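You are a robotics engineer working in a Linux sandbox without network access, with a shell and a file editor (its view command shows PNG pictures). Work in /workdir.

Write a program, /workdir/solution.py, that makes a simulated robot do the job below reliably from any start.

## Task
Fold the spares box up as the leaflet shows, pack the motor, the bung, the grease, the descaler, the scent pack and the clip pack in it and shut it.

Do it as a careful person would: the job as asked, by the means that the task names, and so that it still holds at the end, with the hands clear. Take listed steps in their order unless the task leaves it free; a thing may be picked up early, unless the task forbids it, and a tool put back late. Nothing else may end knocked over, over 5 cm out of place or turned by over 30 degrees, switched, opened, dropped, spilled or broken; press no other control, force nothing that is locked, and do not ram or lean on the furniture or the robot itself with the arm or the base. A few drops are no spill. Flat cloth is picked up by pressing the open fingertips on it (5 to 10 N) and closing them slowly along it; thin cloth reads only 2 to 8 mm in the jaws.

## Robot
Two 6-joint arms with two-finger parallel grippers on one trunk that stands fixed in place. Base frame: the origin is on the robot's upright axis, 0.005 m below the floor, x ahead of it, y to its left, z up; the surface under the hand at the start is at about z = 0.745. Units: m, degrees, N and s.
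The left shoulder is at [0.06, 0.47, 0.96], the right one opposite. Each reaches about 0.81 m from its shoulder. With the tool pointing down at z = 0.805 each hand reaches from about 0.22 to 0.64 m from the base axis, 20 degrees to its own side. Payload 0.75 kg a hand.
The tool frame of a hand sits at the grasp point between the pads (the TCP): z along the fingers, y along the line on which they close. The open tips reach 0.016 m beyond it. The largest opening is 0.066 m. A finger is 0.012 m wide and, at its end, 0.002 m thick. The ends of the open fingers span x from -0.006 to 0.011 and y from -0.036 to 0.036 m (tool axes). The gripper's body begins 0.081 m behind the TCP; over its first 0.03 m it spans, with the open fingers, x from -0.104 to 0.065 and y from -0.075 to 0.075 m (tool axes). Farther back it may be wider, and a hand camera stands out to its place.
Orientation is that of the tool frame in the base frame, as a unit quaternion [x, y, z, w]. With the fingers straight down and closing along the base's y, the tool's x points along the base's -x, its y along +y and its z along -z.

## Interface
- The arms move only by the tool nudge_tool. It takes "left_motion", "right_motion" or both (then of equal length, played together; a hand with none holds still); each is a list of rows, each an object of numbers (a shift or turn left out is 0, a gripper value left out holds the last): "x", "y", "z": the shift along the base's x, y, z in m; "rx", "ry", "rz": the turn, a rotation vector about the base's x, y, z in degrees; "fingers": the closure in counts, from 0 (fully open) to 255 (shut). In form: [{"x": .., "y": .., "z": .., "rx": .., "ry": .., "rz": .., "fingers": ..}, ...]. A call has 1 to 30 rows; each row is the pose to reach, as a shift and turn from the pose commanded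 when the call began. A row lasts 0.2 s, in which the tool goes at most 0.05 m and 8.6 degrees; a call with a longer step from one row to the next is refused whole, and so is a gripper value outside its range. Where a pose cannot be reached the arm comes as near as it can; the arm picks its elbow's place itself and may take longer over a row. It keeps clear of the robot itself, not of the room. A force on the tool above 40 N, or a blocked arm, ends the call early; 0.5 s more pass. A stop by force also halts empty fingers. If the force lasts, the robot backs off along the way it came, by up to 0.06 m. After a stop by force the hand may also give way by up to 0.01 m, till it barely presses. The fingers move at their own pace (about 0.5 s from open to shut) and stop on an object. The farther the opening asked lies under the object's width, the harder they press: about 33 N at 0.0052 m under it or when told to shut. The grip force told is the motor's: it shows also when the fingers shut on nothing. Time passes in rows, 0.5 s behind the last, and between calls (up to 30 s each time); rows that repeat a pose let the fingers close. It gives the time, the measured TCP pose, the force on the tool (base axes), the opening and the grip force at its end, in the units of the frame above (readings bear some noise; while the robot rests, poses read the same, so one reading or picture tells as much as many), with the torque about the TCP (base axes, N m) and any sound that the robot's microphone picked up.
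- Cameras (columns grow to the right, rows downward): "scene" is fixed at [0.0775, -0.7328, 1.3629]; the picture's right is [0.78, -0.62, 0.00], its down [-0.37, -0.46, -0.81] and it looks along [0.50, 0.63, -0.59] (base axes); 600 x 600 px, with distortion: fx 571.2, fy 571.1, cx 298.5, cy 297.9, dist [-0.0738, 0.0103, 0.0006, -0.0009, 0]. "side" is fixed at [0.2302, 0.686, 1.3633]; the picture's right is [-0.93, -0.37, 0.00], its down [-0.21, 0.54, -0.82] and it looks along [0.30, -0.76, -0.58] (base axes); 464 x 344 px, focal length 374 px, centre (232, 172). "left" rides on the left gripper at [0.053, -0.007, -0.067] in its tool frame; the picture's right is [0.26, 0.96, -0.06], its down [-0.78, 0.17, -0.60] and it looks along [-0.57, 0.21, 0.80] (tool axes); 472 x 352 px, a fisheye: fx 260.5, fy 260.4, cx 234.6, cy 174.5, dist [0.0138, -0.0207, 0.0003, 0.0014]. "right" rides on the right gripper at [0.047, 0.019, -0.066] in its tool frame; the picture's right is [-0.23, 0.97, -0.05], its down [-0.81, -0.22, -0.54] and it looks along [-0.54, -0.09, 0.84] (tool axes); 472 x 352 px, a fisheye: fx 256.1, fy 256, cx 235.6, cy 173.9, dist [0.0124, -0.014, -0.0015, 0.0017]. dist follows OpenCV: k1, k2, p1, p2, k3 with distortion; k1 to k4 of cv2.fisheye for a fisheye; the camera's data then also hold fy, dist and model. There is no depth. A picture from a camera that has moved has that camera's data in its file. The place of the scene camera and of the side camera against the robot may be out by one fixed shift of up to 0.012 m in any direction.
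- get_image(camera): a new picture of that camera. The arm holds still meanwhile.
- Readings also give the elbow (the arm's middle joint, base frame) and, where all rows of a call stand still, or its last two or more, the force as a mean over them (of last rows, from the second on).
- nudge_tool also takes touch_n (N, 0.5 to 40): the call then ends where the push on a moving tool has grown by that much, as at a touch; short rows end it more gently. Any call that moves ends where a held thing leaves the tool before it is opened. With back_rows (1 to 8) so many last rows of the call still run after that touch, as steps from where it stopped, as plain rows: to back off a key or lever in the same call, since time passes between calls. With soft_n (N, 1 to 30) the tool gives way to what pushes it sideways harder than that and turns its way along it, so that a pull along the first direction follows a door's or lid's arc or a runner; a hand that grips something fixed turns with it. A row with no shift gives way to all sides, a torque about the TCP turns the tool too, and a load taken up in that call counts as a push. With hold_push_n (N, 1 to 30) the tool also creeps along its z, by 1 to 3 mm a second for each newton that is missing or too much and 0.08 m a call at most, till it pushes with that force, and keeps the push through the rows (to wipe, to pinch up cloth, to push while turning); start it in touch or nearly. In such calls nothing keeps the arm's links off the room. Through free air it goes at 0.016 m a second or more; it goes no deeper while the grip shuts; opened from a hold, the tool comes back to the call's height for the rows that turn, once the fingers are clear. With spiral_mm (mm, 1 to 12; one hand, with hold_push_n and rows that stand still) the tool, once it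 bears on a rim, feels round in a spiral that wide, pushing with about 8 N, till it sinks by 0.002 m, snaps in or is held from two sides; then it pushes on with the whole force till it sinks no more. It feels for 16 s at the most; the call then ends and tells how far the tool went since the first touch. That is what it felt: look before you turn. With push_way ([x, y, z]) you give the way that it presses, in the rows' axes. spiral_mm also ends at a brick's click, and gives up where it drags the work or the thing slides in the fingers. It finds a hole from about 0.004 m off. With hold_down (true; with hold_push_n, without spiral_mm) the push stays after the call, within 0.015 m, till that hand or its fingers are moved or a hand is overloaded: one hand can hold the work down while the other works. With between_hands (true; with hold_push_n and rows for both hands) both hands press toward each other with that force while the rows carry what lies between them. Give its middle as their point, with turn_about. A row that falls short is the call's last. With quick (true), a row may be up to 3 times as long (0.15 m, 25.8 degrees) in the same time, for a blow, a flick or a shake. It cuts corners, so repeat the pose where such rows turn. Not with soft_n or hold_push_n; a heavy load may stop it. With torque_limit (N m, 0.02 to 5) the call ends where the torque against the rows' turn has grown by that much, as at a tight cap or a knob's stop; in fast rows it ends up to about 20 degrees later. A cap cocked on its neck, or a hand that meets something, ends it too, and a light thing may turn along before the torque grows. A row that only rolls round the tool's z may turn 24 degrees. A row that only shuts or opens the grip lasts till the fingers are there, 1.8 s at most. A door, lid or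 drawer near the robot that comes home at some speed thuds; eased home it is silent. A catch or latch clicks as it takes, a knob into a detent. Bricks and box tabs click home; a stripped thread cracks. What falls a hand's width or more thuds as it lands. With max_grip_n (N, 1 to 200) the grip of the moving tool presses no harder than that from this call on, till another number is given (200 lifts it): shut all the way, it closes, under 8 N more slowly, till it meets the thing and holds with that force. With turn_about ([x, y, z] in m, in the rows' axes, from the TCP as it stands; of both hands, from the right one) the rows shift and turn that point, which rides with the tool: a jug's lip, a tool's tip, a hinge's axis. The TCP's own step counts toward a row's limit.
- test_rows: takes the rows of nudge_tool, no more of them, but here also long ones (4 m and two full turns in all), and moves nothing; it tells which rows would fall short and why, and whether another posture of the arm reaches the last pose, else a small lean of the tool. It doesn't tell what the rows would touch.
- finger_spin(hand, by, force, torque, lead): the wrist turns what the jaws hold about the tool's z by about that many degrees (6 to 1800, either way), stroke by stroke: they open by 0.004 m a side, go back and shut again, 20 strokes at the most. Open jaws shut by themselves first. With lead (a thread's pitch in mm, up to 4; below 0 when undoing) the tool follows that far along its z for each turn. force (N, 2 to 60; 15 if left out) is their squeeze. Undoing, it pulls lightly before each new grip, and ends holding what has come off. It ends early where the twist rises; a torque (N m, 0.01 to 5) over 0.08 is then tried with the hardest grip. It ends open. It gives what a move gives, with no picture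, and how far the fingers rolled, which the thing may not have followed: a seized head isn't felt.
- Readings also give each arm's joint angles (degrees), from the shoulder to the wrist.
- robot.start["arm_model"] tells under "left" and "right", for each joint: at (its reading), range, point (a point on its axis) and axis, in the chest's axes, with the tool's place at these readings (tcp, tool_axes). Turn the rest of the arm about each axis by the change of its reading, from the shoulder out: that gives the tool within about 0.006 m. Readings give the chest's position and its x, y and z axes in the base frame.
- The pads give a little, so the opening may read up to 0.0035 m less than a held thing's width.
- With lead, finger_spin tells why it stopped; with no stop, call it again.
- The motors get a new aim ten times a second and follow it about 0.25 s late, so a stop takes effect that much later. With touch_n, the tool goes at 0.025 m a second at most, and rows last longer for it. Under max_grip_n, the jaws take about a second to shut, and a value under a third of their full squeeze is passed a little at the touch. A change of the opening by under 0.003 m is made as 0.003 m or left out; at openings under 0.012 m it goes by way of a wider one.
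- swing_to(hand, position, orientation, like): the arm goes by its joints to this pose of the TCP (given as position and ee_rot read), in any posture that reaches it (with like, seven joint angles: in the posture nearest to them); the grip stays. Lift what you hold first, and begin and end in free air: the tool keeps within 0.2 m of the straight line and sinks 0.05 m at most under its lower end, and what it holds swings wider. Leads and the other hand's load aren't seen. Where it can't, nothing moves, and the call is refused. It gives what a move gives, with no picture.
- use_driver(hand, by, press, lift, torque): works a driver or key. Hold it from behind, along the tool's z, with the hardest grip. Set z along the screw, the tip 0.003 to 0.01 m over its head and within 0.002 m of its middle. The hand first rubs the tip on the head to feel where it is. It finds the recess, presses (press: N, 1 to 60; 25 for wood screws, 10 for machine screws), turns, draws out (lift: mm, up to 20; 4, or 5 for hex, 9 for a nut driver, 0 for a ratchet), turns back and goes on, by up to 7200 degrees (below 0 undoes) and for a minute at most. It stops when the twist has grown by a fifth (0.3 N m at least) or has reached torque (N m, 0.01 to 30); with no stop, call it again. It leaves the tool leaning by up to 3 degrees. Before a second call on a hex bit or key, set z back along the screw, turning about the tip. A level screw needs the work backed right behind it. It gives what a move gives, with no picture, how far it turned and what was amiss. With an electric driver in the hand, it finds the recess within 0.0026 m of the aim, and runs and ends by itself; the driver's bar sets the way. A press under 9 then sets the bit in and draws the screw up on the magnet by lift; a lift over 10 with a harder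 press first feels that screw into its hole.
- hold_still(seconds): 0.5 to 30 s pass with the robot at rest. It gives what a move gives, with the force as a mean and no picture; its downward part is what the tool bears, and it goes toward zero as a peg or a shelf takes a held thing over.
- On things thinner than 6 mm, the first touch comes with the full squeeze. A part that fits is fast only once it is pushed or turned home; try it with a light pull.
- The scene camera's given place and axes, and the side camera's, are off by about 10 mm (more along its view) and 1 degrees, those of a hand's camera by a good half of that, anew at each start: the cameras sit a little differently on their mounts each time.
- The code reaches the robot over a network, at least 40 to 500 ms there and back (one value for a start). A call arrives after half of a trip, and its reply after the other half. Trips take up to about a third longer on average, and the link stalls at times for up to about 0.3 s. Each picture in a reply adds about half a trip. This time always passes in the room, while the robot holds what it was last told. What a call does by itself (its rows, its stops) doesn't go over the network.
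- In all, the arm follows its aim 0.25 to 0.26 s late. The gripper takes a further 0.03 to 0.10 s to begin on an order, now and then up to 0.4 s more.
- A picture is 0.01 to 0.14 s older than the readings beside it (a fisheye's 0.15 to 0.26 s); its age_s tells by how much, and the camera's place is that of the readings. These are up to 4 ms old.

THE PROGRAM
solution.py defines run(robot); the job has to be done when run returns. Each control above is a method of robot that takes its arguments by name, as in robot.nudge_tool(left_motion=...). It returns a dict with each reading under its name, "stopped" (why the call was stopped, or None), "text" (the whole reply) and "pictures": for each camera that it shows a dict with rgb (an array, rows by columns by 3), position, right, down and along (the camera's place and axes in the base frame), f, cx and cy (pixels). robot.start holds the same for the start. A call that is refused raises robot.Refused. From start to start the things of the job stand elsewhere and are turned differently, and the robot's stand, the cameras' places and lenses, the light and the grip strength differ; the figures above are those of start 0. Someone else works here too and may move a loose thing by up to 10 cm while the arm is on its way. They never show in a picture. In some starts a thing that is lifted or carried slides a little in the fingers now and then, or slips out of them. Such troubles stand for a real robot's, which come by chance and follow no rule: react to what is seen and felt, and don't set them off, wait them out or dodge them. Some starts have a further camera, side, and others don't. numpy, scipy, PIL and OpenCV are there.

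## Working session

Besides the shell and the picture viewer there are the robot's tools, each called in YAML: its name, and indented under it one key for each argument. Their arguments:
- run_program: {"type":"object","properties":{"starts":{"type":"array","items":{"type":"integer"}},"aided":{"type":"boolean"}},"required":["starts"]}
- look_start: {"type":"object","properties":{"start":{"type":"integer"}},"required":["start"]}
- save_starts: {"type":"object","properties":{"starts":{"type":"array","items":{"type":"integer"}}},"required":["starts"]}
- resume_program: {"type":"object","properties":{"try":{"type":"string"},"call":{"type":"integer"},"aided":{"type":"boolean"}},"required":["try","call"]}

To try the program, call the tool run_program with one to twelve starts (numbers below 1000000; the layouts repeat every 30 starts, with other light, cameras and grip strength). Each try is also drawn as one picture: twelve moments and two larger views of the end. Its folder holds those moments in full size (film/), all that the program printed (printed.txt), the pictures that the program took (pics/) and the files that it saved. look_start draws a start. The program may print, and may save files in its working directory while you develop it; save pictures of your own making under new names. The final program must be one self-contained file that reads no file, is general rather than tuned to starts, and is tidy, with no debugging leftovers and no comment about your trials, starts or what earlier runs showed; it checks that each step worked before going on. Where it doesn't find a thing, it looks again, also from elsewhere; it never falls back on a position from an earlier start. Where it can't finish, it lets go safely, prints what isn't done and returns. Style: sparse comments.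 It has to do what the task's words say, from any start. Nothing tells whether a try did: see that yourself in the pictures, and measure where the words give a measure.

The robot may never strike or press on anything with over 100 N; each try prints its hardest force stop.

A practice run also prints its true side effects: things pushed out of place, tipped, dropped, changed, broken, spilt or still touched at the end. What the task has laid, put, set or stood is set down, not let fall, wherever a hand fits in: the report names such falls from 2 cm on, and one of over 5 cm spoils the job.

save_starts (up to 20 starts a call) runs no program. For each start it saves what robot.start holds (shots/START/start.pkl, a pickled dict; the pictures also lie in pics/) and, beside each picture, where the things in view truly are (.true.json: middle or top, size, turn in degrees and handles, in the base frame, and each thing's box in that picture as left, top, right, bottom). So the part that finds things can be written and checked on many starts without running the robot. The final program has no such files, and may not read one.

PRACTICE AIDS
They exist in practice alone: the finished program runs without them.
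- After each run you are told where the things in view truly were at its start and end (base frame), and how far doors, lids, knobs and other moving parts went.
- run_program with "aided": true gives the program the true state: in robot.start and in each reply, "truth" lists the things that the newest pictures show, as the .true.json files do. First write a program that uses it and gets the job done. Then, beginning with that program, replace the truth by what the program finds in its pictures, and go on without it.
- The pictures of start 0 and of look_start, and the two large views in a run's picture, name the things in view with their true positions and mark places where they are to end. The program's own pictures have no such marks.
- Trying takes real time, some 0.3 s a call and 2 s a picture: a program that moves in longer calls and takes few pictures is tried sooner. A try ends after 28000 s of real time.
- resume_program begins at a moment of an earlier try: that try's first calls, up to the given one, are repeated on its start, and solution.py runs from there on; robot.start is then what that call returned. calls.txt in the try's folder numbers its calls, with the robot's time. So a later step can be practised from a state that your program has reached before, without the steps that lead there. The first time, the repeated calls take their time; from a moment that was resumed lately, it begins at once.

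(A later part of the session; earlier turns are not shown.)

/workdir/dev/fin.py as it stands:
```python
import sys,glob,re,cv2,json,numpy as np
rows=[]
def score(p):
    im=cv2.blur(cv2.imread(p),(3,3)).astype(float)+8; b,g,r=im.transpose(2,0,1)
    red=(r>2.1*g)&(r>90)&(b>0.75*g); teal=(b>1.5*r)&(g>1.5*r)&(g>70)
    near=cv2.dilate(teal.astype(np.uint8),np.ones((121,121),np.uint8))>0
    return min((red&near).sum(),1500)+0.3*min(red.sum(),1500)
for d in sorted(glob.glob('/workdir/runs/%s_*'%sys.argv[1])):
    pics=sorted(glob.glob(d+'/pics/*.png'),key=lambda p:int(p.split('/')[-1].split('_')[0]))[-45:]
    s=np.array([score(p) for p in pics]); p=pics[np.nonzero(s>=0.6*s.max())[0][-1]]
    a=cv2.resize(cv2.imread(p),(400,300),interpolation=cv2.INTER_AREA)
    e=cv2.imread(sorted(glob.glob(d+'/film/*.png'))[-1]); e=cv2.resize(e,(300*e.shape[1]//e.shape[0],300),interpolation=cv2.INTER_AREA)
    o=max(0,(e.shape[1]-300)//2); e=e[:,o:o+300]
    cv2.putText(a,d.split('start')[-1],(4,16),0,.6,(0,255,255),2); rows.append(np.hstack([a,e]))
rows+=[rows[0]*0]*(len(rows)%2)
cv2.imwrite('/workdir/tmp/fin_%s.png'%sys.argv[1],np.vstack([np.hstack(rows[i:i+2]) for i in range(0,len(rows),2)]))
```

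run_program:
  starts: [143,144,145,146,147,148,149,150]

```text
start 143: the program ran to its end; ended at 1927 s after 742 calls; force stops 0; side effects: none; picture: runs/098_start143/film.png
truly, at the start (base frame, m): spares box middle [0.337, -0.086, 0.734], turned 7.0 degrees; motor middle [0.293, -0.505, 0.747], turned 94.0 degrees; spares box inside top [0.337, -0.085, 0.736], turned 7.0 degrees; bung middle [0.404, -0.372, 0.744], turned 96.0 degrees; grease middle [0.456, 0.309, 0.744], turned -158.0 degrees; descaler middle [0.534, -0.458, 0.743], turned 132.0 degrees; scent pack middle [0.328, 0.304, 0.746], turned 31.0 degrees; clip pack middle [0.579, 0.149, 0.741], turned 6.0 degrees; spares box inner wall middle [0.357, -0.25, 0.734], turned to -0.0 degrees (shut 90.0, open 0.0); spares box wall top middle [0.354, -0.221, 0.734], turned to -0.0 degrees (shut 90.0, open 0.0); spares box lid middle [0.311, 0.121, 0.734], turned to -0.0 degrees (shut 90.0, open 0.0); spares box back wall middle [0.324, 0.02, 0.734], turned to -0.0 degrees (shut 90.0, open 0.0); spares box front wall middle [0.35, -0.193, 0.734], turned to -0.0 degrees (shut 90.0, open 0.0); spares box right lid wing middle [0.416, 0.138, 0.734], turned to 0.0 degrees (shut 90.0, open 0.0); spares box right front ear middle [0.466, -0.179, 0.734], turned to -0.0 degrees (shut 90.0, open 0.0); spares box right back ear middle [0.44, 0.034, 0.734], turned to 0.0 degrees (shut 90.0, open 0.0)
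truly, at the end (base frame, m): spares box middle [0.399, 0.0, 0.734], turned 4.0 degrees; motor middle [0.398, 0.044, 0.75], turned -68.0 degrees; spares box inside top [0.399, 0.002, 0.736], turned 4.0 degrees; bung middle [0.451, 0.034, 0.747], turned -111.0 degrees; grease middle [0.346, 0.029, 0.747], turned 169.0 degrees; descaler middle [0.403, -0.022, 0.746], turned 94.0 degrees; scent pack middle [0.455, -0.018, 0.749], turned -86.0 degrees; clip pack middle [0.351, -0.026, 0.744], turned -87.0 degrees; spares box wall top middle [0.404, -0.078, 0.786], turned to 88.5 degrees (shut 90.0, open 0.0); spares box left front ear middle [0.342, -0.082, 0.76], turned to 89.6 degrees (shut 90.0, open 0.0); spares box back wall middle [0.394, 0.082, 0.76], turned to 87.5 degrees (shut 90.0, open 0.0); spares box front wall middle [0.405, -0.082, 0.76], turned to 89.4 degrees (shut 90.0, open 0.0); spares box left back ear middle [0.331, 0.074, 0.76], turned to 90.0 degrees (shut 90.0, open 0.0); spares box lid flap middle [0.404, -0.07, 0.768], turned to 88.4 degrees (shut 90.0, open 0.0); spares box inner wall middle [0.404, -0.075, 0.761], turned to 90.7 degrees (shut 90.0, open 0.0); spares box right back ear middle [0.457, 0.082, 0.76], turned to 89.9 degrees (shut 90.0, open 0.0)
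truly, parts that move: spares box inner wall turns from 90 (shut) to 0 (open) degrees: -0 at the start, -0 to 109.5 on the way, 90.7 at the end; spares box wall top turns from 90 (shut) to 0 (open) degrees: -0 at the start, -0 to 97.5 on the way, 88.5 at the end; spares box lid turns from 90 (shut) to 0 (open) degrees: -0 at the start, -1 to 91.2 on the way, 91.1 at the end; spares box back wall turns from 90 (shut) to 0 (open) degrees: -0 at the start, -0 to 90.5 on the way, 87.5 at the end; spares box front wall turns from 90 (shut) to 0 (open) degrees: -0 at the start, -2.8 to 90.6 on the way, 89.4 at the end; spares box right lid wing turns from 90 (shut) to 0 (open) degrees: 0 at the start, -0.5 to 162.8 on the way, 93.8 at the end; spares box right front ear turns from 90 (shut) to 0 (open) degrees: -0 at the start, -15.3 to 153.7 on the way, 89.6 at the end; spares box right back ear turns from 90 (shut) to 0 (open) degrees: 0 at the start, -13.4 to 165.4 on the way, 89.9 at the end
The box is folded, packed and shut.

start 144: the program ran to its end; ended at 1811 s after 691 calls; force stops 0; side effects: none; picture: runs/098_start144/film.png
truly, at the start (base frame, m): spares box middle [0.437, -0.119, 0.742], turned -10.0 degrees; motor middle [0.462, -0.403, 0.755], turned -5.0 degrees; spares box inside top [0.437, -0.117, 0.744], turned -10.0 degrees; bung middle [0.362, 0.244, 0.752], turned 30.0 degrees; grease middle [0.525, -0.364, 0.752], turned 64.0 degrees; descaler middle [0.639, -0.252, 0.752], turned 25.0 degrees; scent pack middle [0.597, 0.292, 0.754], turned -149.0 degrees; clip pack middle [0.501, 0.389, 0.749], turned 25.0 degrees; spares box left side middle [0.322, -0.099, 0.742], turned to 0.0 degrees (shut 90.0, open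 0.0); spares box left front ear middle [0.303, -0.205, 0.742], turned to -0.0 degrees (shut 90.0, open 0.0); spares box left lid wing middle [0.369, 0.109, 0.742], turned to 0.0 degrees (shut 90.0, open 0.0); spares box front wall middle [0.419, -0.225, 0.742], turned to -0.0 degrees (shut 90.0, open 0.0); spares box left back ear middle [0.34, 0.006, 0.742], turned to 0.0 degrees (shut 90.0, open 0.0); spares box wall top middle [0.414, -0.253, 0.742], turned to -0.0 degrees (shut 90.0, open 0.0); spares box lid middle [0.473, 0.087, 0.742], turned to 0.0 degrees (shut 90.0, open 0.0); spares box inner wall middle [0.409, -0.281, 0.742], turned to -0.0 degrees (shut 90.0, open 0.0)
truly, at the end (base frame, m): spares box middle [0.397, -0.001, 0.742], turned 1.0 degrees; motor middle [0.397, 0.043, 0.758], turned -168.0 degrees; spares box inside top [0.397, 0.0, 0.744], turned 1.0 degrees; bung middle [0.451, 0.028, 0.755], turned -135.0 degrees; grease middle [0.344, 0.021, 0.755], turned 79.0 degrees; descaler middle [0.402, -0.023, 0.755], turned 92.0 degrees; scent pack middle [0.452, -0.026, 0.757], turned 90.0 degrees; clip pack middle [0.35, -0.035, 0.752], turned 92.0 degrees; spares box wall top middle [0.398, -0.08, 0.794], turned to 81.1 degrees (shut 90.0, open 0.0); spares box back wall middle [0.395, 0.081, 0.768], turned to 87.5 degrees (shut 90.0, open 0.0); spares box left back ear middle [0.332, 0.076, 0.768], turned to 90.0 degrees (shut 90.0, open 0.0); spares box left front ear middle [0.336, -0.081, 0.768], turned to 89.6 degrees (shut 90.0, open 0.0); spares box front wall middle [0.398, -0.083, 0.768], turned to 89.5 degrees (shut 90.0, open 0.0); spares box inner wall middle [0.398, -0.076, 0.769], turned to 98.0 degrees (shut 90.0, open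 0.0); spares box lid flap middle [0.398, -0.071, 0.775], turned to 88.1 degrees (shut 90.0, open 0.0); spares box right back ear middle [0.458, 0.078, 0.768], turned to 90.1 degrees (shut 90.0, open 0.0)
truly, parts that move: spares box left side turns from 90 (shut) to 0 (open) degrees: 0 at the start, 0 to 142.7 on the way, 89.5 at the end; spares box left front ear turns from 90 (shut) to 0 (open) degrees: -0 at the start, -18.4 to 154.1 on the way, 89.6 at the end; spares box left lid wing turns from 90 (shut) to 0 (open) degrees: 0 at the start, 0 to 153.3 on the way, 88.3 at the end; spares box front wall turns from 90 (shut) to 0 (open) degrees: -0 at the start, -2.5 to 90.6 on the way, 89.5 at the end; spares box left back ear turns from 90 (shut) to 0 (open) degrees: 0 at the start, -17.7 to 164.2 on the way, 90 at the end; spares box wall top turns from 90 (shut) to 0 (open) degrees: -0 at the start, -0 to 97.5 on the way, 81.1 at the end; spares box lid turns from 90 (shut) to 0 (open) degrees: 0 at the start, -2.6 to 91.7 on the way, 91.5 at the end; spares box inner wall turns from 90 (shut) to 0 (open) degrees: -0 at the start, -0 to 107.4 on the way, 98 at the end
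The box is folded, packed and shut.

start 145: the program ran to its end; ended at 1925 s after 772 calls; force stops 0; side effects: none; picture: runs/098_start145/film.png
truly, at the start (base frame, m): spares box middle [0.455, 0.069, 0.738], turned 52.0 degrees; motor middle [0.262, 0.439, 0.751], turned 167.0 degrees; spares box inside top [0.454, 0.07, 0.739], turned 52.0 degrees; bung middle [0.44, -0.232, 0.747], turned 78.0 degrees; grease middle [0.742, -0.339, 0.748], turned 161.0 degrees; descaler middle [0.573, -0.341, 0.747], turned 121.0 degrees; scent pack middle [0.467, 0.422, 0.75], turned -132.0 degrees; clip pack middle [0.546, 0.314, 0.745], turned -85.0 degrees; spares box back wall middle [0.371, 0.135, 0.738], turned to -0.0 degrees (shut 90.0, open 0.0); spares box lid middle [0.291, 0.199, 0.738], turned to -0.0 degrees (shut 90.0, open 0.0); spares box right lid wing middle [0.354, 0.284, 0.738], turned to 0.0 degrees (shut 90.0, open 0.0); spares box right back ear middle [0.444, 0.227, 0.738], turned to 0.0 degrees (shut 90.0, open 0.0); spares box left side middle [0.382, -0.023, 0.738], turned to 0.0 degrees (shut 90.0, open 0.0); spares box left front ear middle [0.467, -0.09, 0.738], turned to -0.0 degrees (shut 90.0, open 0.0); spares box lid flap middle [0.214, 0.259, 0.738], turned to 0.0 degrees (shut 90.0, open 0.0); spares box left lid wing middle [0.222, 0.117, 0.738], turned to 0.0 degrees (shut 90.0, open 0.0)
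truly, at the end (base frame, m): spares box middle [0.397, 0.006, 0.738], turned 2.0 degrees; motor middle [0.397, 0.054, 0.754], turned 3.0 degrees; spares box inside top [0.397, 0.007, 0.739], turned 2.0 degrees; bung middle [0.45, 0.038, 0.75], turned -1.0 degrees; grease middle [0.345, 0.03, 0.751], turned 22.0 degrees; descaler middle [0.404, -0.013, 0.75], turned -91.0 degrees; scent pack middle [0.454, -0.015, 0.753], turned -87.0 degrees; clip pack middle [0.351, -0.027, 0.748], turned 91.0 degrees; spares box wall top middle [0.4, -0.073, 0.789], turned to 85.8 degrees (shut 90.0, open 0.0); spares box back wall middle [0.394, 0.088, 0.763], turned to 87.4 degrees (shut 90.0, open 0.0); spares box left back ear middle [0.331, 0.082, 0.764], turned to 89.4 degrees (shut 90.0, open 0.0); spares box left front ear middle [0.338, -0.075, 0.764], turned to 89.6 degrees (shut 90.0, open 0.0); spares box front wall middle [0.4, -0.076, 0.763], turned to 89.4 degrees (shut 90.0, open 0.0); spares box lid flap middle [0.4, -0.064, 0.771], turned to 88.3 degrees (shut 90.0, open 0.0); spares box inner wall middle [0.4, -0.069, 0.764], turned to 93.3 degrees (shut 90.0, open 0.0); spares box right back ear middle [0.457, 0.087, 0.764], turned to 89.4 degrees (shut 90.0, open 0.0)
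truly, parts that move: spares box back wall turns from 90 (shut) to 0 (open) degrees: -0 at the start, -0.2 to 90.5 on the way, 87.4 at the end; spares box lid turns from 90 (shut) to 0 (open) degrees: -0 at the start, -1.7 to 91.2 on the way, 91.2 at the end; spares box right lid wing turns from 90 (shut) to 0 (open) degrees: 0 at the start, 0 to 161.4 on the way, 92.4 at the end; spares box right back ear turns from 90 (shut) to 0 (open) degrees: 0 at the start, -16.8 to 164 on the way, 89.4 at the end; spares box left side turns from 90 (shut) to 0 (open) degrees: 0 at the start, 0 to 146.8 on the way, 89 at the end; spares box left front ear turns from 90 (shut) to 0 (open) degrees: -0 at the start, -27.9 to 153.9 on the way, 89.6 at the end; spares box lid flap turns from 90 (shut) to 0 (open) degrees: 0 at the start, 0 to 134.3 on the way, 88.3 at the end; spares box left lid wing turns from 90 (shut) to 0 (open) degrees: 0 at the start, 0 to 152.9 on the way, 87.8 at the end
The box is folded, packed and shut.

start 146: the program ran to its end; ended at 1887 s after 715 calls; force stops 0; side effects: none; picture: runs/098_start146/film.png
truly, at the start (base frame, m): spares box middle [0.471, -0.003, 0.744], turned 11.0 degrees; motor middle [0.394, -0.465, 0.758], turned 177.0 degrees; spares box inside top [0.471, -0.001, 0.746], turned 11.0 degrees; bung middle [0.464, 0.45, 0.754], turned 58.0 degrees; grease middle [0.595, -0.412, 0.754], turned 17.0 degrees; descaler middle [0.414, 0.372, 0.754], turned -141.0 degrees; scent pack middle [0.349, -0.378, 0.755], turned -87.0 degrees; clip pack middle [0.659, 0.315, 0.752], turned -171.0 degrees; spares box left front ear middle [0.377, -0.131, 0.744], turned to -0.0 degrees (shut 90.0, open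 0.0); spares box inner wall middle [0.503, -0.165, 0.744], turned to -0.0 degrees (shut 90.0, open 0.0); spares box wall top middle [0.497, -0.137, 0.744], turned to -0.0 degrees (shut 90.0, open 0.0); spares box front wall middle [0.492, -0.108, 0.744], turned to -0.0 degrees (shut 90.0, open 0.0); spares box left side middle [0.356, -0.025, 0.744], turned to 0.0 degrees (shut 90.0, open 0.0); spares box left back ear middle [0.336, 0.08, 0.744], turned to 0.0 degrees (shut 90.0, open 0.0); spares box left lid wing middle [0.326, 0.185, 0.744], turned to 0.0 degrees (shut 90.0, open 0.0); spares box right front ear middle [0.607, -0.086, 0.744], turned to -0.0 degrees (shut 90.0, open 0.0)
truly, at the end (base frame, m): spares box middle [0.408, 0.005, 0.744], turned 5.0 degrees; motor middle [0.406, 0.052, 0.761], turned 3.0 degrees; spares box inside top [0.407, 0.007, 0.746], turned 5.0 degrees; bung middle [0.459, 0.04, 0.757], turned -160.0 degrees; descaler middle [0.406, -0.01, 0.757], turned -86.0 degrees; scent pack middle [0.459, -0.017, 0.758], turned -86.0 degrees; clip pack middle [0.357, -0.027, 0.755], turned -176.0 degrees; spares box wall top middle [0.414, -0.073, 0.795], turned to 84.3 degrees (shut 90.0, open 0.0); spares box back wall middle [0.4, 0.088, 0.77], turned to 87.5 degrees (shut 90.0, open 0.0); spares box left front ear middle [0.352, -0.078, 0.77], turned to 89.6 degrees (shut 90.0, open 0.0); spares box left back ear middle [0.338, 0.078, 0.77], turned to 89.7 degrees (shut 90.0, open 0.0); spares box front wall middle [0.415, -0.076, 0.77], turned to 89.5 degrees (shut 90.0, open 0.0); spares box right back ear middle [0.464, 0.089, 0.77], turned to 89.6 degrees (shut 90.0, open 0.0); spares box inner wall middle [0.414, -0.069,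 0.771], turned to 94.8 degrees (shut 90.0, open 0.0); spares box lid flap middle [0.414, -0.065, 0.776], turned to 87.9 degrees (shut 90.0, open 0.0); spares box right front ear middle [0.477, -0.067, 0.77], turned to 89.6 degrees (shut 90.0, open 0.0)
truly, parts that move: spares box left front ear turns from 90 (shut) to 0 (open) degrees: -0 at the start, -23.5 to 153.5 on the way, 89.6 at the end; spares box inner wall turns from 90 (shut) to 0 (open) degrees: -0 at the start, -0 to 108.6 on the way, 94.8 at the end; spares box wall top turns from 90 (shut) to 0 (open) degrees: -0 at the start, -0 to 97.4 on the way, 84.3 at the end; spares box front wall turns from 90 (shut) to 0 (open) degrees: -0 at the start, -3.4 to 90.6 on the way, 89.5 at the end; spares box left side turns from 90 (shut) to 0 (open) degrees: 0 at the start, 0 to 144.7 on the way, 89.4 at the end; spares box left back ear turns from 90 (shut) to 0 (open) degrees: 0 at the start, -23.3 to 164.1 on the way, 89.7 at the end; spares box left lid wing turns from 90 (shut) to 0 (open) degrees: 0 at the start, 0 to 153.8 on the way, 88.5 at the end; spares box right front ear turns from 90 (shut) to 0 (open) degrees: -0 at the start, -7.1 to 153.5 on the way, 89.6 at the end
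While packing the scent pack: stopped in row 7 (right hand): the held thing left the tool; the commanded pose is now the measured one
The box is folded, packed and shut.

start 147: the program ran to its end; ended at 1907 s after 667 calls; force stops 1, the hardest at 40 N; side effects: none; picture: runs/098_start147/film.png
truly, at the start (base frame, m): spares box middle [0.446, 0.0, 0.743], turned -19.0 degrees; motor middle [0.328, -0.28, 0.757], turned -156.0 degrees; spares box inside top [0.446, 0.001, 0.744], turned -19.0 degrees; bung middle [0.517, 0.531, 0.752], turned 174.0 degrees; grease middle [0.552, 0.4, 0.753], turned 17.0 degrees; descaler middle [0.456, -0.313, 0.753], turned -124.0 degrees; scent pack middle [0.412, -0.216, 0.755], turned -19.0 degrees; clip pack middle [0.34, 0.51, 0.751], turned 7.0 degrees; spares box left front ear middle [0.3, -0.063, 0.743], turned to -0.0 degrees (shut 90.0, open 0.0); spares box front wall middle [0.41, -0.101, 0.743], turned to -0.0 degrees (shut 90.0, open 0.0); spares box wall top middle [0.401, -0.129, 0.743], turned to -0.0 degrees (shut 90.0, open 0.0); spares box inner wall middle [0.391, -0.156, 0.743], turned to -0.0 degrees (shut 90.0, open 0.0); spares box left side middle [0.335, 0.038, 0.743], turned to 0.0 degrees (shut 90.0, open 0.0); spares box left lid wing middle [0.415, 0.236, 0.743], turned to 0.0 degrees (shut 90.0, open 0.0); spares box right front ear middle [0.521, -0.14, 0.743], turned to -0.0 degrees (shut 90.0, open 0.0); spares box left back ear middle [0.37, 0.139, 0.743], turned to 0.0 degrees (shut 90.0, open 0.0)
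truly, at the end (base frame, m): spares box middle [0.399, 0.011, 0.743], turned 4.0 degrees; motor middle [0.4, 0.058, 0.76], turned 123.0 degrees; spares box inside top [0.399, 0.013, 0.744], turned 4.0 degrees; bung middle [0.453, 0.046, 0.755], turned 148.0 degrees; grease middle [0.344, 0.039, 0.756], turned -24.0 degrees; descaler middle [0.407, -0.002, 0.756], turned 92.0 degrees; scent pack middle [0.456, -0.012, 0.758], turned 92.0 degrees; clip pack middle [0.351, -0.018, 0.754], turned 93.0 degrees; spares box back wall middle [0.393, 0.093, 0.768], turned to 87.5 degrees (shut 90.0, open 0.0); spares box wall top middle [0.405, -0.067, 0.794], turned to 87.6 degrees (shut 90.0, open 0.0); spares box left back ear middle [0.33, 0.084, 0.769], turned to 90.4 degrees (shut 90.0, open 0.0); spares box left front ear middle [0.342, -0.072, 0.769], turned to 89.6 degrees (shut 90.0, open 0.0); spares box right back ear middle [0.456, 0.093, 0.769], turned to 90.4 degrees (shut 90.0, open 0.0); spares box front wall middle [0.405, -0.071, 0.768], turned to 89.4 degrees (shut 90.0, open 0.0); spares box lid flap middle [0.404, -0.059, 0.776], turned to 88.3 degrees (shut 90.0, open 0.0); spares box inner wall middle [0.405, -0.064, 0.769], turned to 91.5 degrees (shut 90.0, open 0.0)
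truly, parts that move: spares box left front ear turns from 90 (shut) to 0 (open) degrees: -0 at the start, -24.7 to 154.1 on the way, 89.6 at the end; spares box front wall turns from 90 (shut) to 0 (open) degrees: -0 at the start, -1.9 to 90.6 on the way, 89.4 at the end; spares box wall top turns from 90 (shut) to 0 (open) degrees: -0 at the start, -0 to 97.8 on the way, 87.6 at the end; spares box inner wall turns from 90 (shut) to 0 (open) degrees: -0 at the start, -0 to 108.1 on the way, 91.5 at the end; spares box left side turns from 90 (shut) to 0 (open) degrees: 0 at the start, 0 to 145.2 on the way, 89.4 at the end; spares box left lid wing turns from 90 (shut) to 0 (open) degrees: 0 at the start, 0 to 158.8 on the way, 91.7 at the end; spares box right front ear turns from 90 (shut) to 0 (open) degrees: -0 at the start, -13.4 to 153.8 on the way, 89.6 at the end; spares box left back ear turns from 90 (shut) to 0 (open) degrees: 0 at the start, -24.6 to 164.5 on the way, 90.4 at the end
While creasing the sides: stopped in row 3 (right hand): the force on the tool passed its limit at 40 N (the readings are from after the stop); the commanded pose is now the measured one
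The box is folded, packed and shut.

start 148: the program ran to its end; ended at 1741 s after 644 calls; force stops 0; side effects: none; picture: runs/098_start148/film.png
truly, at the start (base frame, m): spares box middle [0.456, -0.031, 0.746], turned 24.0 degrees; motor middle [0.642, 0.147, 0.76], turned -74.0 degrees; spares box inside top [0.455, -0.029, 0.747], turned 24.0 degrees; bung middle [0.448, -0.391, 0.755], turned -16.0 degrees; grease middle [0.556, -0.319, 0.756], turned 143.0 degrees; descaler middle [0.363, -0.433, 0.755], turned 21.0 degrees; scent pack middle [0.506, 0.344, 0.758], turned 16.0 degrees; clip pack middle [0.304, 0.416, 0.753], turned 173.0 degrees; spares box left lid wing middle [0.273, 0.122, 0.746], turned to 0.0 degrees (shut 90.0, open 0.0); spares box lid middle [0.372, 0.161, 0.746], turned to 0.0 degrees (shut 90.0, open 0.0); spares box left side middle [0.348, -0.077, 0.746], turned to 0.0 degrees (shut 90.0, open 0.0); spares box left front ear middle [0.392, -0.176, 0.746], turned to -0.0 degrees (shut 90.0, open 0.0); spares box lid flap middle [0.333, 0.251, 0.746], turned to 0.0 degrees (shut 90.0, open 0.0); spares box back wall middle [0.413, 0.068, 0.746], turned to -0.0 degrees (shut 90.0, open 0.0); spares box left back ear middle [0.306, 0.021, 0.746], turned to 0.0 degrees (shut 90.0, open 0.0); spares box right lid wing middle [0.469, 0.207, 0.746], turned to 0.0 degrees (shut 90.0, open 0.0)
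truly, at the end (base frame, m): spares box middle [0.403, 0.011, 0.746], turned 3.0 degrees; motor middle [0.408, 0.058, 0.763], turned -176.0 degrees; spares box inside top [0.403, 0.013, 0.747], turned 3.0 degrees; bung middle [0.46, 0.054, 0.758], turned -52.0 degrees; grease middle [0.35, 0.044, 0.759], turned 162.0 degrees; descaler middle [0.408, -0.008, 0.758], turned -87.0 degrees; spares box back wall middle [0.398, 0.094, 0.772], turned to 87.5 degrees (shut 90.0, open 0.0); spares box left back ear middle [0.336, 0.085, 0.772], turned to 90.1 degrees (shut 90.0, open 0.0); spares box wall top middle [0.408, -0.067, 0.797], turned to 81.0 degrees (shut 90.0, open 0.0); spares box right back ear middle [0.462, 0.093, 0.772], turned to 90.1 degrees (shut 90.0, open 0.0); spares box left front ear middle [0.345, -0.071, 0.772], turned to 89.6 degrees (shut 90.0, open 0.0); spares box front wall middle [0.408, -0.071, 0.772], turned to 89.5 degrees (shut 90.0, open 0.0); spares box inner wall middle [0.408, -0.064, 0.773], turned to 98.1 degrees (shut 90.0, open 0.0); spares box lid flap middle [0.407, -0.059, 0.778], turned to 88.1 degrees (shut 90.0, open 0.0); spares box right front ear middle [0.47, -0.064, 0.772], turned to 89.6 degrees (shut 90.0, open 0.0); spares box lid middle [0.403, 0.018, 0.798], turned to 91.5 degrees (shut 90.0, open 0.0)
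truly, parts that move: spares box left lid wing turns from 90 (shut) to 0 (open) degrees: 0 at the start, 0 to 154.9 on the way, 89.5 at the end; spares box lid turns from 90 (shut) to 0 (open) degrees: 0 at the start, -1 to 91.5 on the way, 91.5 at the end; spares box left side turns from 90 (shut) to 0 (open) degrees: 0 at the start, 0 to 146.6 on the way, 89.5 at the end; spares box left front ear turns from 90 (shut) to 0 (open) degrees: -0 at the start, -27.9 to 155.8 on the way, 89.6 at the end; spares box lid flap turns from 90 (shut) to 0 (open) degrees: 0 at the start, 0 to 134.8 on the way, 88.1 at the end; spares box back wall turns from 90 (shut) to 0 (open) degrees: -0 at the start, -0.1 to 90.6 on the way, 87.5 at the end; spares box left back ear turns from 90 (shut) to 0 (open) degrees: 0 at the start, -27.9 to 164.4 on the way, 90.1 at the end; spares box right lid wing turns from 90 (shut) to 0 (open) degrees: 0 at the start, 0 to 161.3 on the way, 92.9 at the end
The box is folded, packed and shut.

start 149: the program ran to its end; ended at 1852 s after 711 calls; force stops 0; side effects: none; picture: runs/098_start149/film.png
truly, at the start (base frame, m): spares box middle [0.388, 0.036, 0.744], turned 10.0 degrees; motor middle [0.566, 0.422, 0.757], turned -169.0 degrees; spares box inside top [0.388, 0.038, 0.745], turned 10.0 degrees; bung middle [0.359, -0.385, 0.753], turned 51.0 degrees; grease middle [0.359, 0.398, 0.754], turned 70.0 degrees; descaler middle [0.548, -0.265, 0.754], turned -168.0 degrees; scent pack middle [0.395, -0.291, 0.755], turned -154.0 degrees; clip pack middle [0.511, 0.358, 0.751], turned 176.0 degrees; spares box right lid wing middle [0.457, 0.264, 0.744], turned to 0.0 degrees (shut 90.0, open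 0.0); spares box lid middle [0.353, 0.242, 0.744], turned to 0.0 degrees (shut 90.0, open 0.0); spares box left front ear middle [0.291, -0.09, 0.744], turned to -0.0 degrees (shut 90.0, open 0.0); spares box wall top middle [0.411, -0.098, 0.744], turned to -0.0 degrees (shut 90.0, open 0.0); spares box inner wall middle [0.416, -0.126, 0.744], turned to -0.0 degrees (shut 90.0, open 0.0); spares box front wall middle [0.406, -0.07, 0.744], turned to -0.0 degrees (shut 90.0, open 0.0); spares box lid flap middle [0.336, 0.338, 0.744], turned to 0.0 degrees (shut 90.0, open 0.0); spares box right back ear middle [0.485, 0.161, 0.744], turned to 0.0 degrees (shut 90.0, open 0.0)
truly, at the end (base frame, m): spares box middle [0.404, 0.013, 0.744], turned 3.0 degrees; motor middle [0.404, 0.062, 0.76], turned 104.0 degrees; spares box inside top [0.404, 0.015, 0.745], turned 3.0 degrees; bung middle [0.456, 0.044, 0.756], turned -96.0 degrees; grease middle [0.348, 0.043, 0.757], turned 16.0 degrees; descaler middle [0.412, -0.005, 0.757], turned 91.0 degrees; scent pack middle [0.46, -0.011, 0.758], turned 92.0 degrees; clip pack middle [0.357, -0.017, 0.754], turned -88.0 degrees; spares box back wall middle [0.399, 0.096, 0.77], turned to 87.6 degrees (shut 90.0, open 0.0); spares box left back ear middle [0.336, 0.088, 0.77], turned to 90.2 degrees (shut 90.0, open 0.0); spares box wall top middle [0.409, -0.065, 0.795], turned to 86.3 degrees (shut 90.0, open 0.0); spares box left front ear middle [0.346, -0.069, 0.77], turned to 89.6 degrees (shut 90.0, open 0.0); spares box front wall middle [0.409, -0.068, 0.77], turned to 89.4 degrees (shut 90.0, open 0.0); spares box inner wall middle [0.408, -0.061, 0.77], turned to 92.9 degrees (shut 90.0, open 0.0); spares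 box lid flap middle [0.408, -0.057, 0.775], turned to 87.6 degrees (shut 90.0, open 0.0); spares box right front ear middle [0.471, -0.061, 0.77], turned to 89.6 degrees (shut 90.0, open 0.0)
truly, parts that move: spares box right lid wing turns from 90 (shut) to 0 (open) degrees: 0 at the start, -0.4 to 162.1 on the way, 92.9 at the end; spares box lid turns from 90 (shut) to 0 (open) degrees: 0 at the start, -1.5 to 92.3 on the way, 92.1 at the end; spares box left front ear turns from 90 (shut) to 0 (open) degrees: -0 at the start, -27.9 to 153.5 on the way, 89.6 at the end; spares box wall top turns from 90 (shut) to 0 (open) degrees: -0 at the start, -0 to 97.7 on the way, 86.3 at the end; spares box inner wall turns from 90 (shut) to 0 (open) degrees: -0 at the start, -0 to 109.6 on the way, 92.9 at the end; spares box front wall turns from 90 (shut) to 0 (open) degrees: -0 at the start, -2.8 to 90.6 on the way, 89.4 at the end; spares box lid flap turns from 90 (shut) to 0 (open) degrees: 0 at the start, -0.3 to 133.7 on the way, 87.6 at the end; spares box right back ear turns from 90 (shut) to 0 (open) degrees: 0 at the start, -20.2 to 164.9 on the way, 90.2 at the end
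The box is folded, packed and shut.

start 150: the program ran to its end; ended at 1956 s after 716 calls; force stops 0; side effects: none; picture: runs/098_start150/film.png
truly, at the start (base frame, m): spares box middle [0.449, -0.099, 0.746], turned -7.0 degrees; motor middle [0.711, 0.199, 0.761], turned -169.0 degrees; spares box inside top [0.449, -0.097, 0.748], turned -7.0 degrees; bung middle [0.517, -0.365, 0.756], turned -32.0 degrees; grease middle [0.347, -0.419, 0.757], turned 35.0 degrees; descaler middle [0.472, 0.325, 0.757], turned -125.0 degrees; scent pack middle [0.461, 0.253, 0.758], turned -16.0 degrees; clip pack middle [0.549, -0.453, 0.753], turned 55.0 degrees; spares box inner wall middle [0.428, -0.262, 0.746], turned to -0.0 degrees (shut 90.0, open 0.0); spares box wall top middle [0.432, -0.234, 0.746], turned to -0.0 degrees (shut 90.0, open 0.0); spares box front wall middle [0.436, -0.205, 0.746], turned to -0.0 degrees (shut 90.0, open 0.0); spares box left front ear middle [0.319, -0.191, 0.746], turned to -0.0 degrees (shut 90.0, open 0.0); spares box right front ear middle [0.552, -0.22, 0.746], turned to -0.0 degrees (shut 90.0, open 0.0); spares box left back ear middle [0.347, 0.022, 0.746], turned to 0.0 degrees (shut 90.0, open 0.0); spares box left lid wing middle [0.37, 0.125, 0.746], turned to 0.0 degrees (shut 90.0, open 0.0); spares box left side middle [0.333, -0.084, 0.746], turned to 0.0 degrees (shut 90.0, open 0.0)
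truly, at the end (base frame, m): spares box middle [0.397, 0.002, 0.746], turned 0.0 degrees; motor middle [0.399, 0.05, 0.764], turned 121.0 degrees; spares box inside top [0.397, 0.004, 0.748], turned 0.0 degrees; bung middle [0.451, 0.034, 0.759], turned -63.0 degrees; grease middle [0.345, 0.029, 0.76], turned 170.0 degrees; descaler middle [0.401, -0.011, 0.76], turned -89.0 degrees; scent pack middle [0.452, -0.022, 0.761], turned -91.0 degrees; clip pack middle [0.347, -0.027, 0.756], turned 91.0 degrees; spares box wall top middle [0.397, -0.076, 0.798], turned to 90.1 degrees (shut 90.0, open 0.0); spares box back wall middle [0.396, 0.085, 0.772], turned to 87.5 degrees (shut 90.0, open 0.0); spares box left back ear middle [0.333, 0.081, 0.772], turned to 89.4 degrees (shut 90.0, open 0.0); spares box left front ear middle [0.335, -0.076, 0.772], turned to 89.6 degrees (shut 90.0, open 0.0); spares box front wall middle [0.397, -0.079, 0.772], turned to 89.4 degrees (shut 90.0, open 0.0); spares box inner wall middle [0.397, -0.072, 0.772], turned to 89.1 degrees (shut 90.0, open 0.0); spares box lid flap middle [0.397, -0.068, 0.777], turned to 87.3 degrees (shut 90.0, open 0.0); spares box right back ear middle [0.459, 0.081, 0.772], turned to 89.4 degrees (shut 90.0, open 0.0)
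truly, parts that move: spares box inner wall turns from 90 (shut) to 0 (open) degrees: -0 at the start, -0 to 108 on the way, 89.1 at the end; spares box wall top turns from 90 (shut) to 0 (open) degrees: -0 at the start, -0 to 97.3 on the way, 90.1 at the end; spares box front wall turns from 90 (shut) to 0 (open) degrees: -0 at the start, -2.4 to 90.6 on the way, 89.4 at the end; spares box left front ear turns from 90 (shut) to 0 (open) degrees: -0 at the start, -22.7 to 155 on the way, 89.6 at the end; spares box right front ear turns from 90 (shut) to 0 (open) degrees: -0 at the start, -8.8 to 153.8 on the way, 89.6 at the end; spares box left back ear turns from 90 (shut) to 0 (open) degrees: 0 at the start, -22.5 to 164.9 on the way, 89.4 at the end; spares box left lid wing turns from 90 (shut) to 0 (open) degrees: 0 at the start, -0.4 to 155.7 on the way, 88.4 at the end; spares box left side turns from 90 (shut) to 0 (open) degrees: 0 at the start, 0 to 144.5 on the way, 89.5 at the end
The box is folded, packed and shut.
```

```bash
cd /workdir && md5sum solution.py runs/098_start143/solution.py && ls -d runs/* | tail -2 && python3 dev/fin.py 098
```

```text
c615d6391bf94a6d117eb96cf74cbbe4  solution.py
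c615d6391bf94a6d117eb96cf74cbbe4  runs/098_start143/solution.py
runs/098_start149
runs/098_start150
```

View /workdir/tmp/fin_098.png

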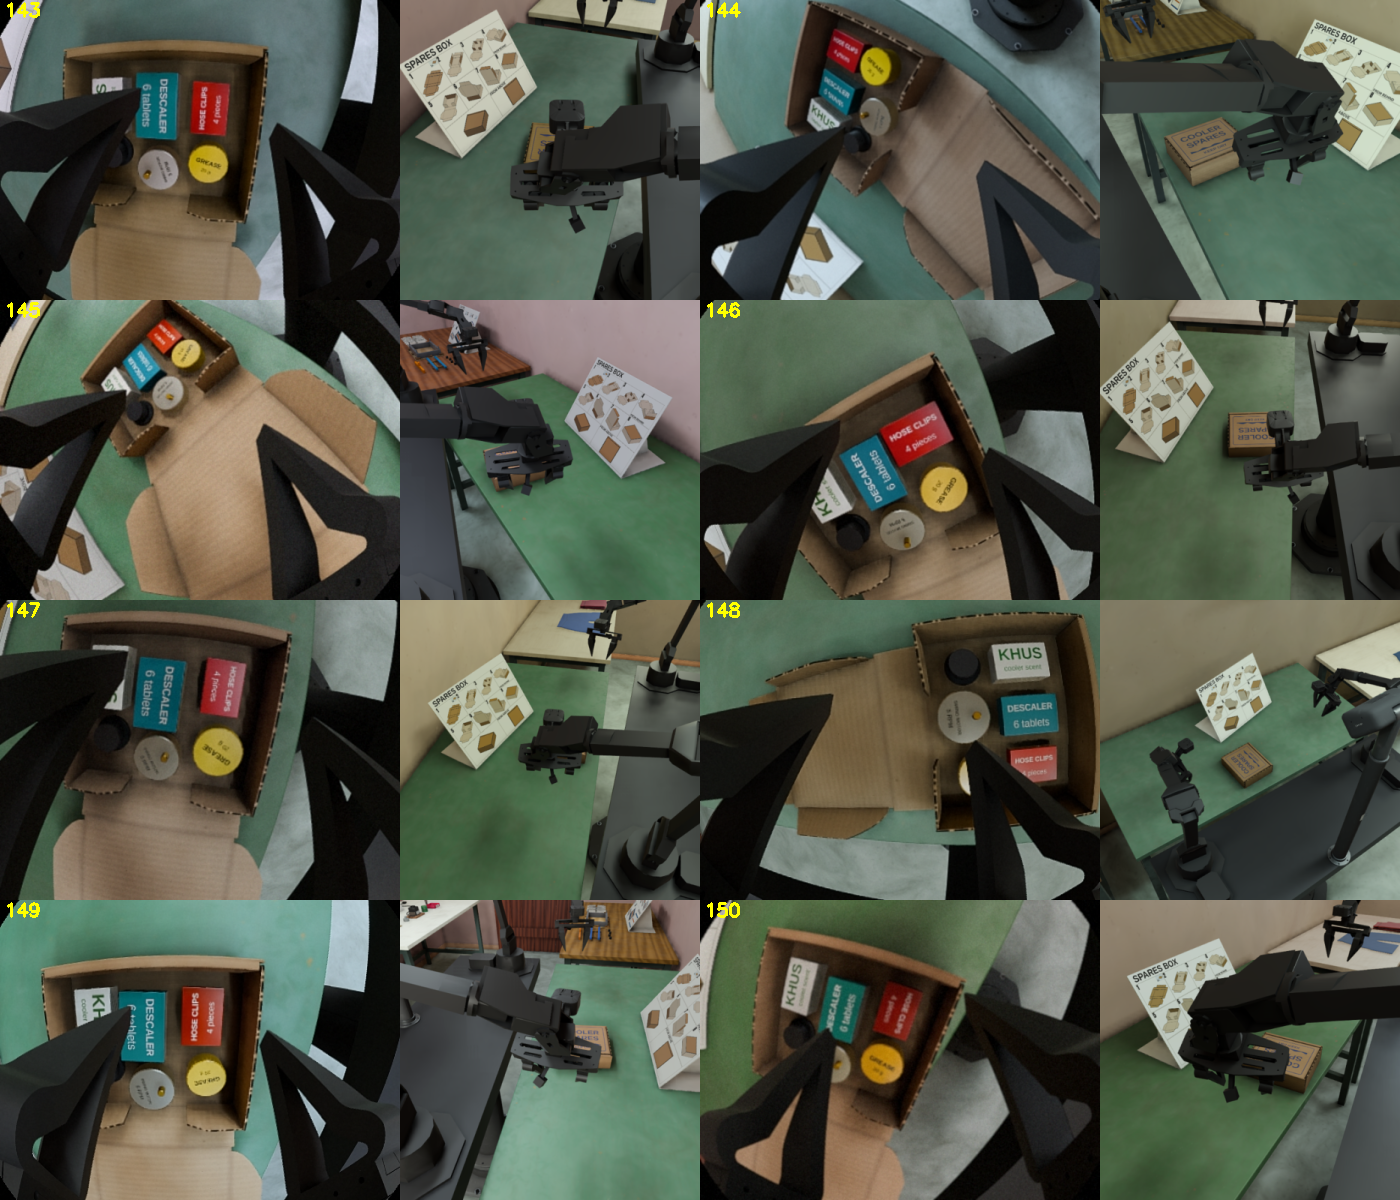

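```bash
cd /workdir && md5sum solution.py && wc -l solution.py && grep -nE "open\(|imwrite|pickle|truth|np\.save|np\.load" solution.py | head
```

```text
c615d6391bf94a6d117eb96cf74cbbe4  solution.py
2835 solution.py
```

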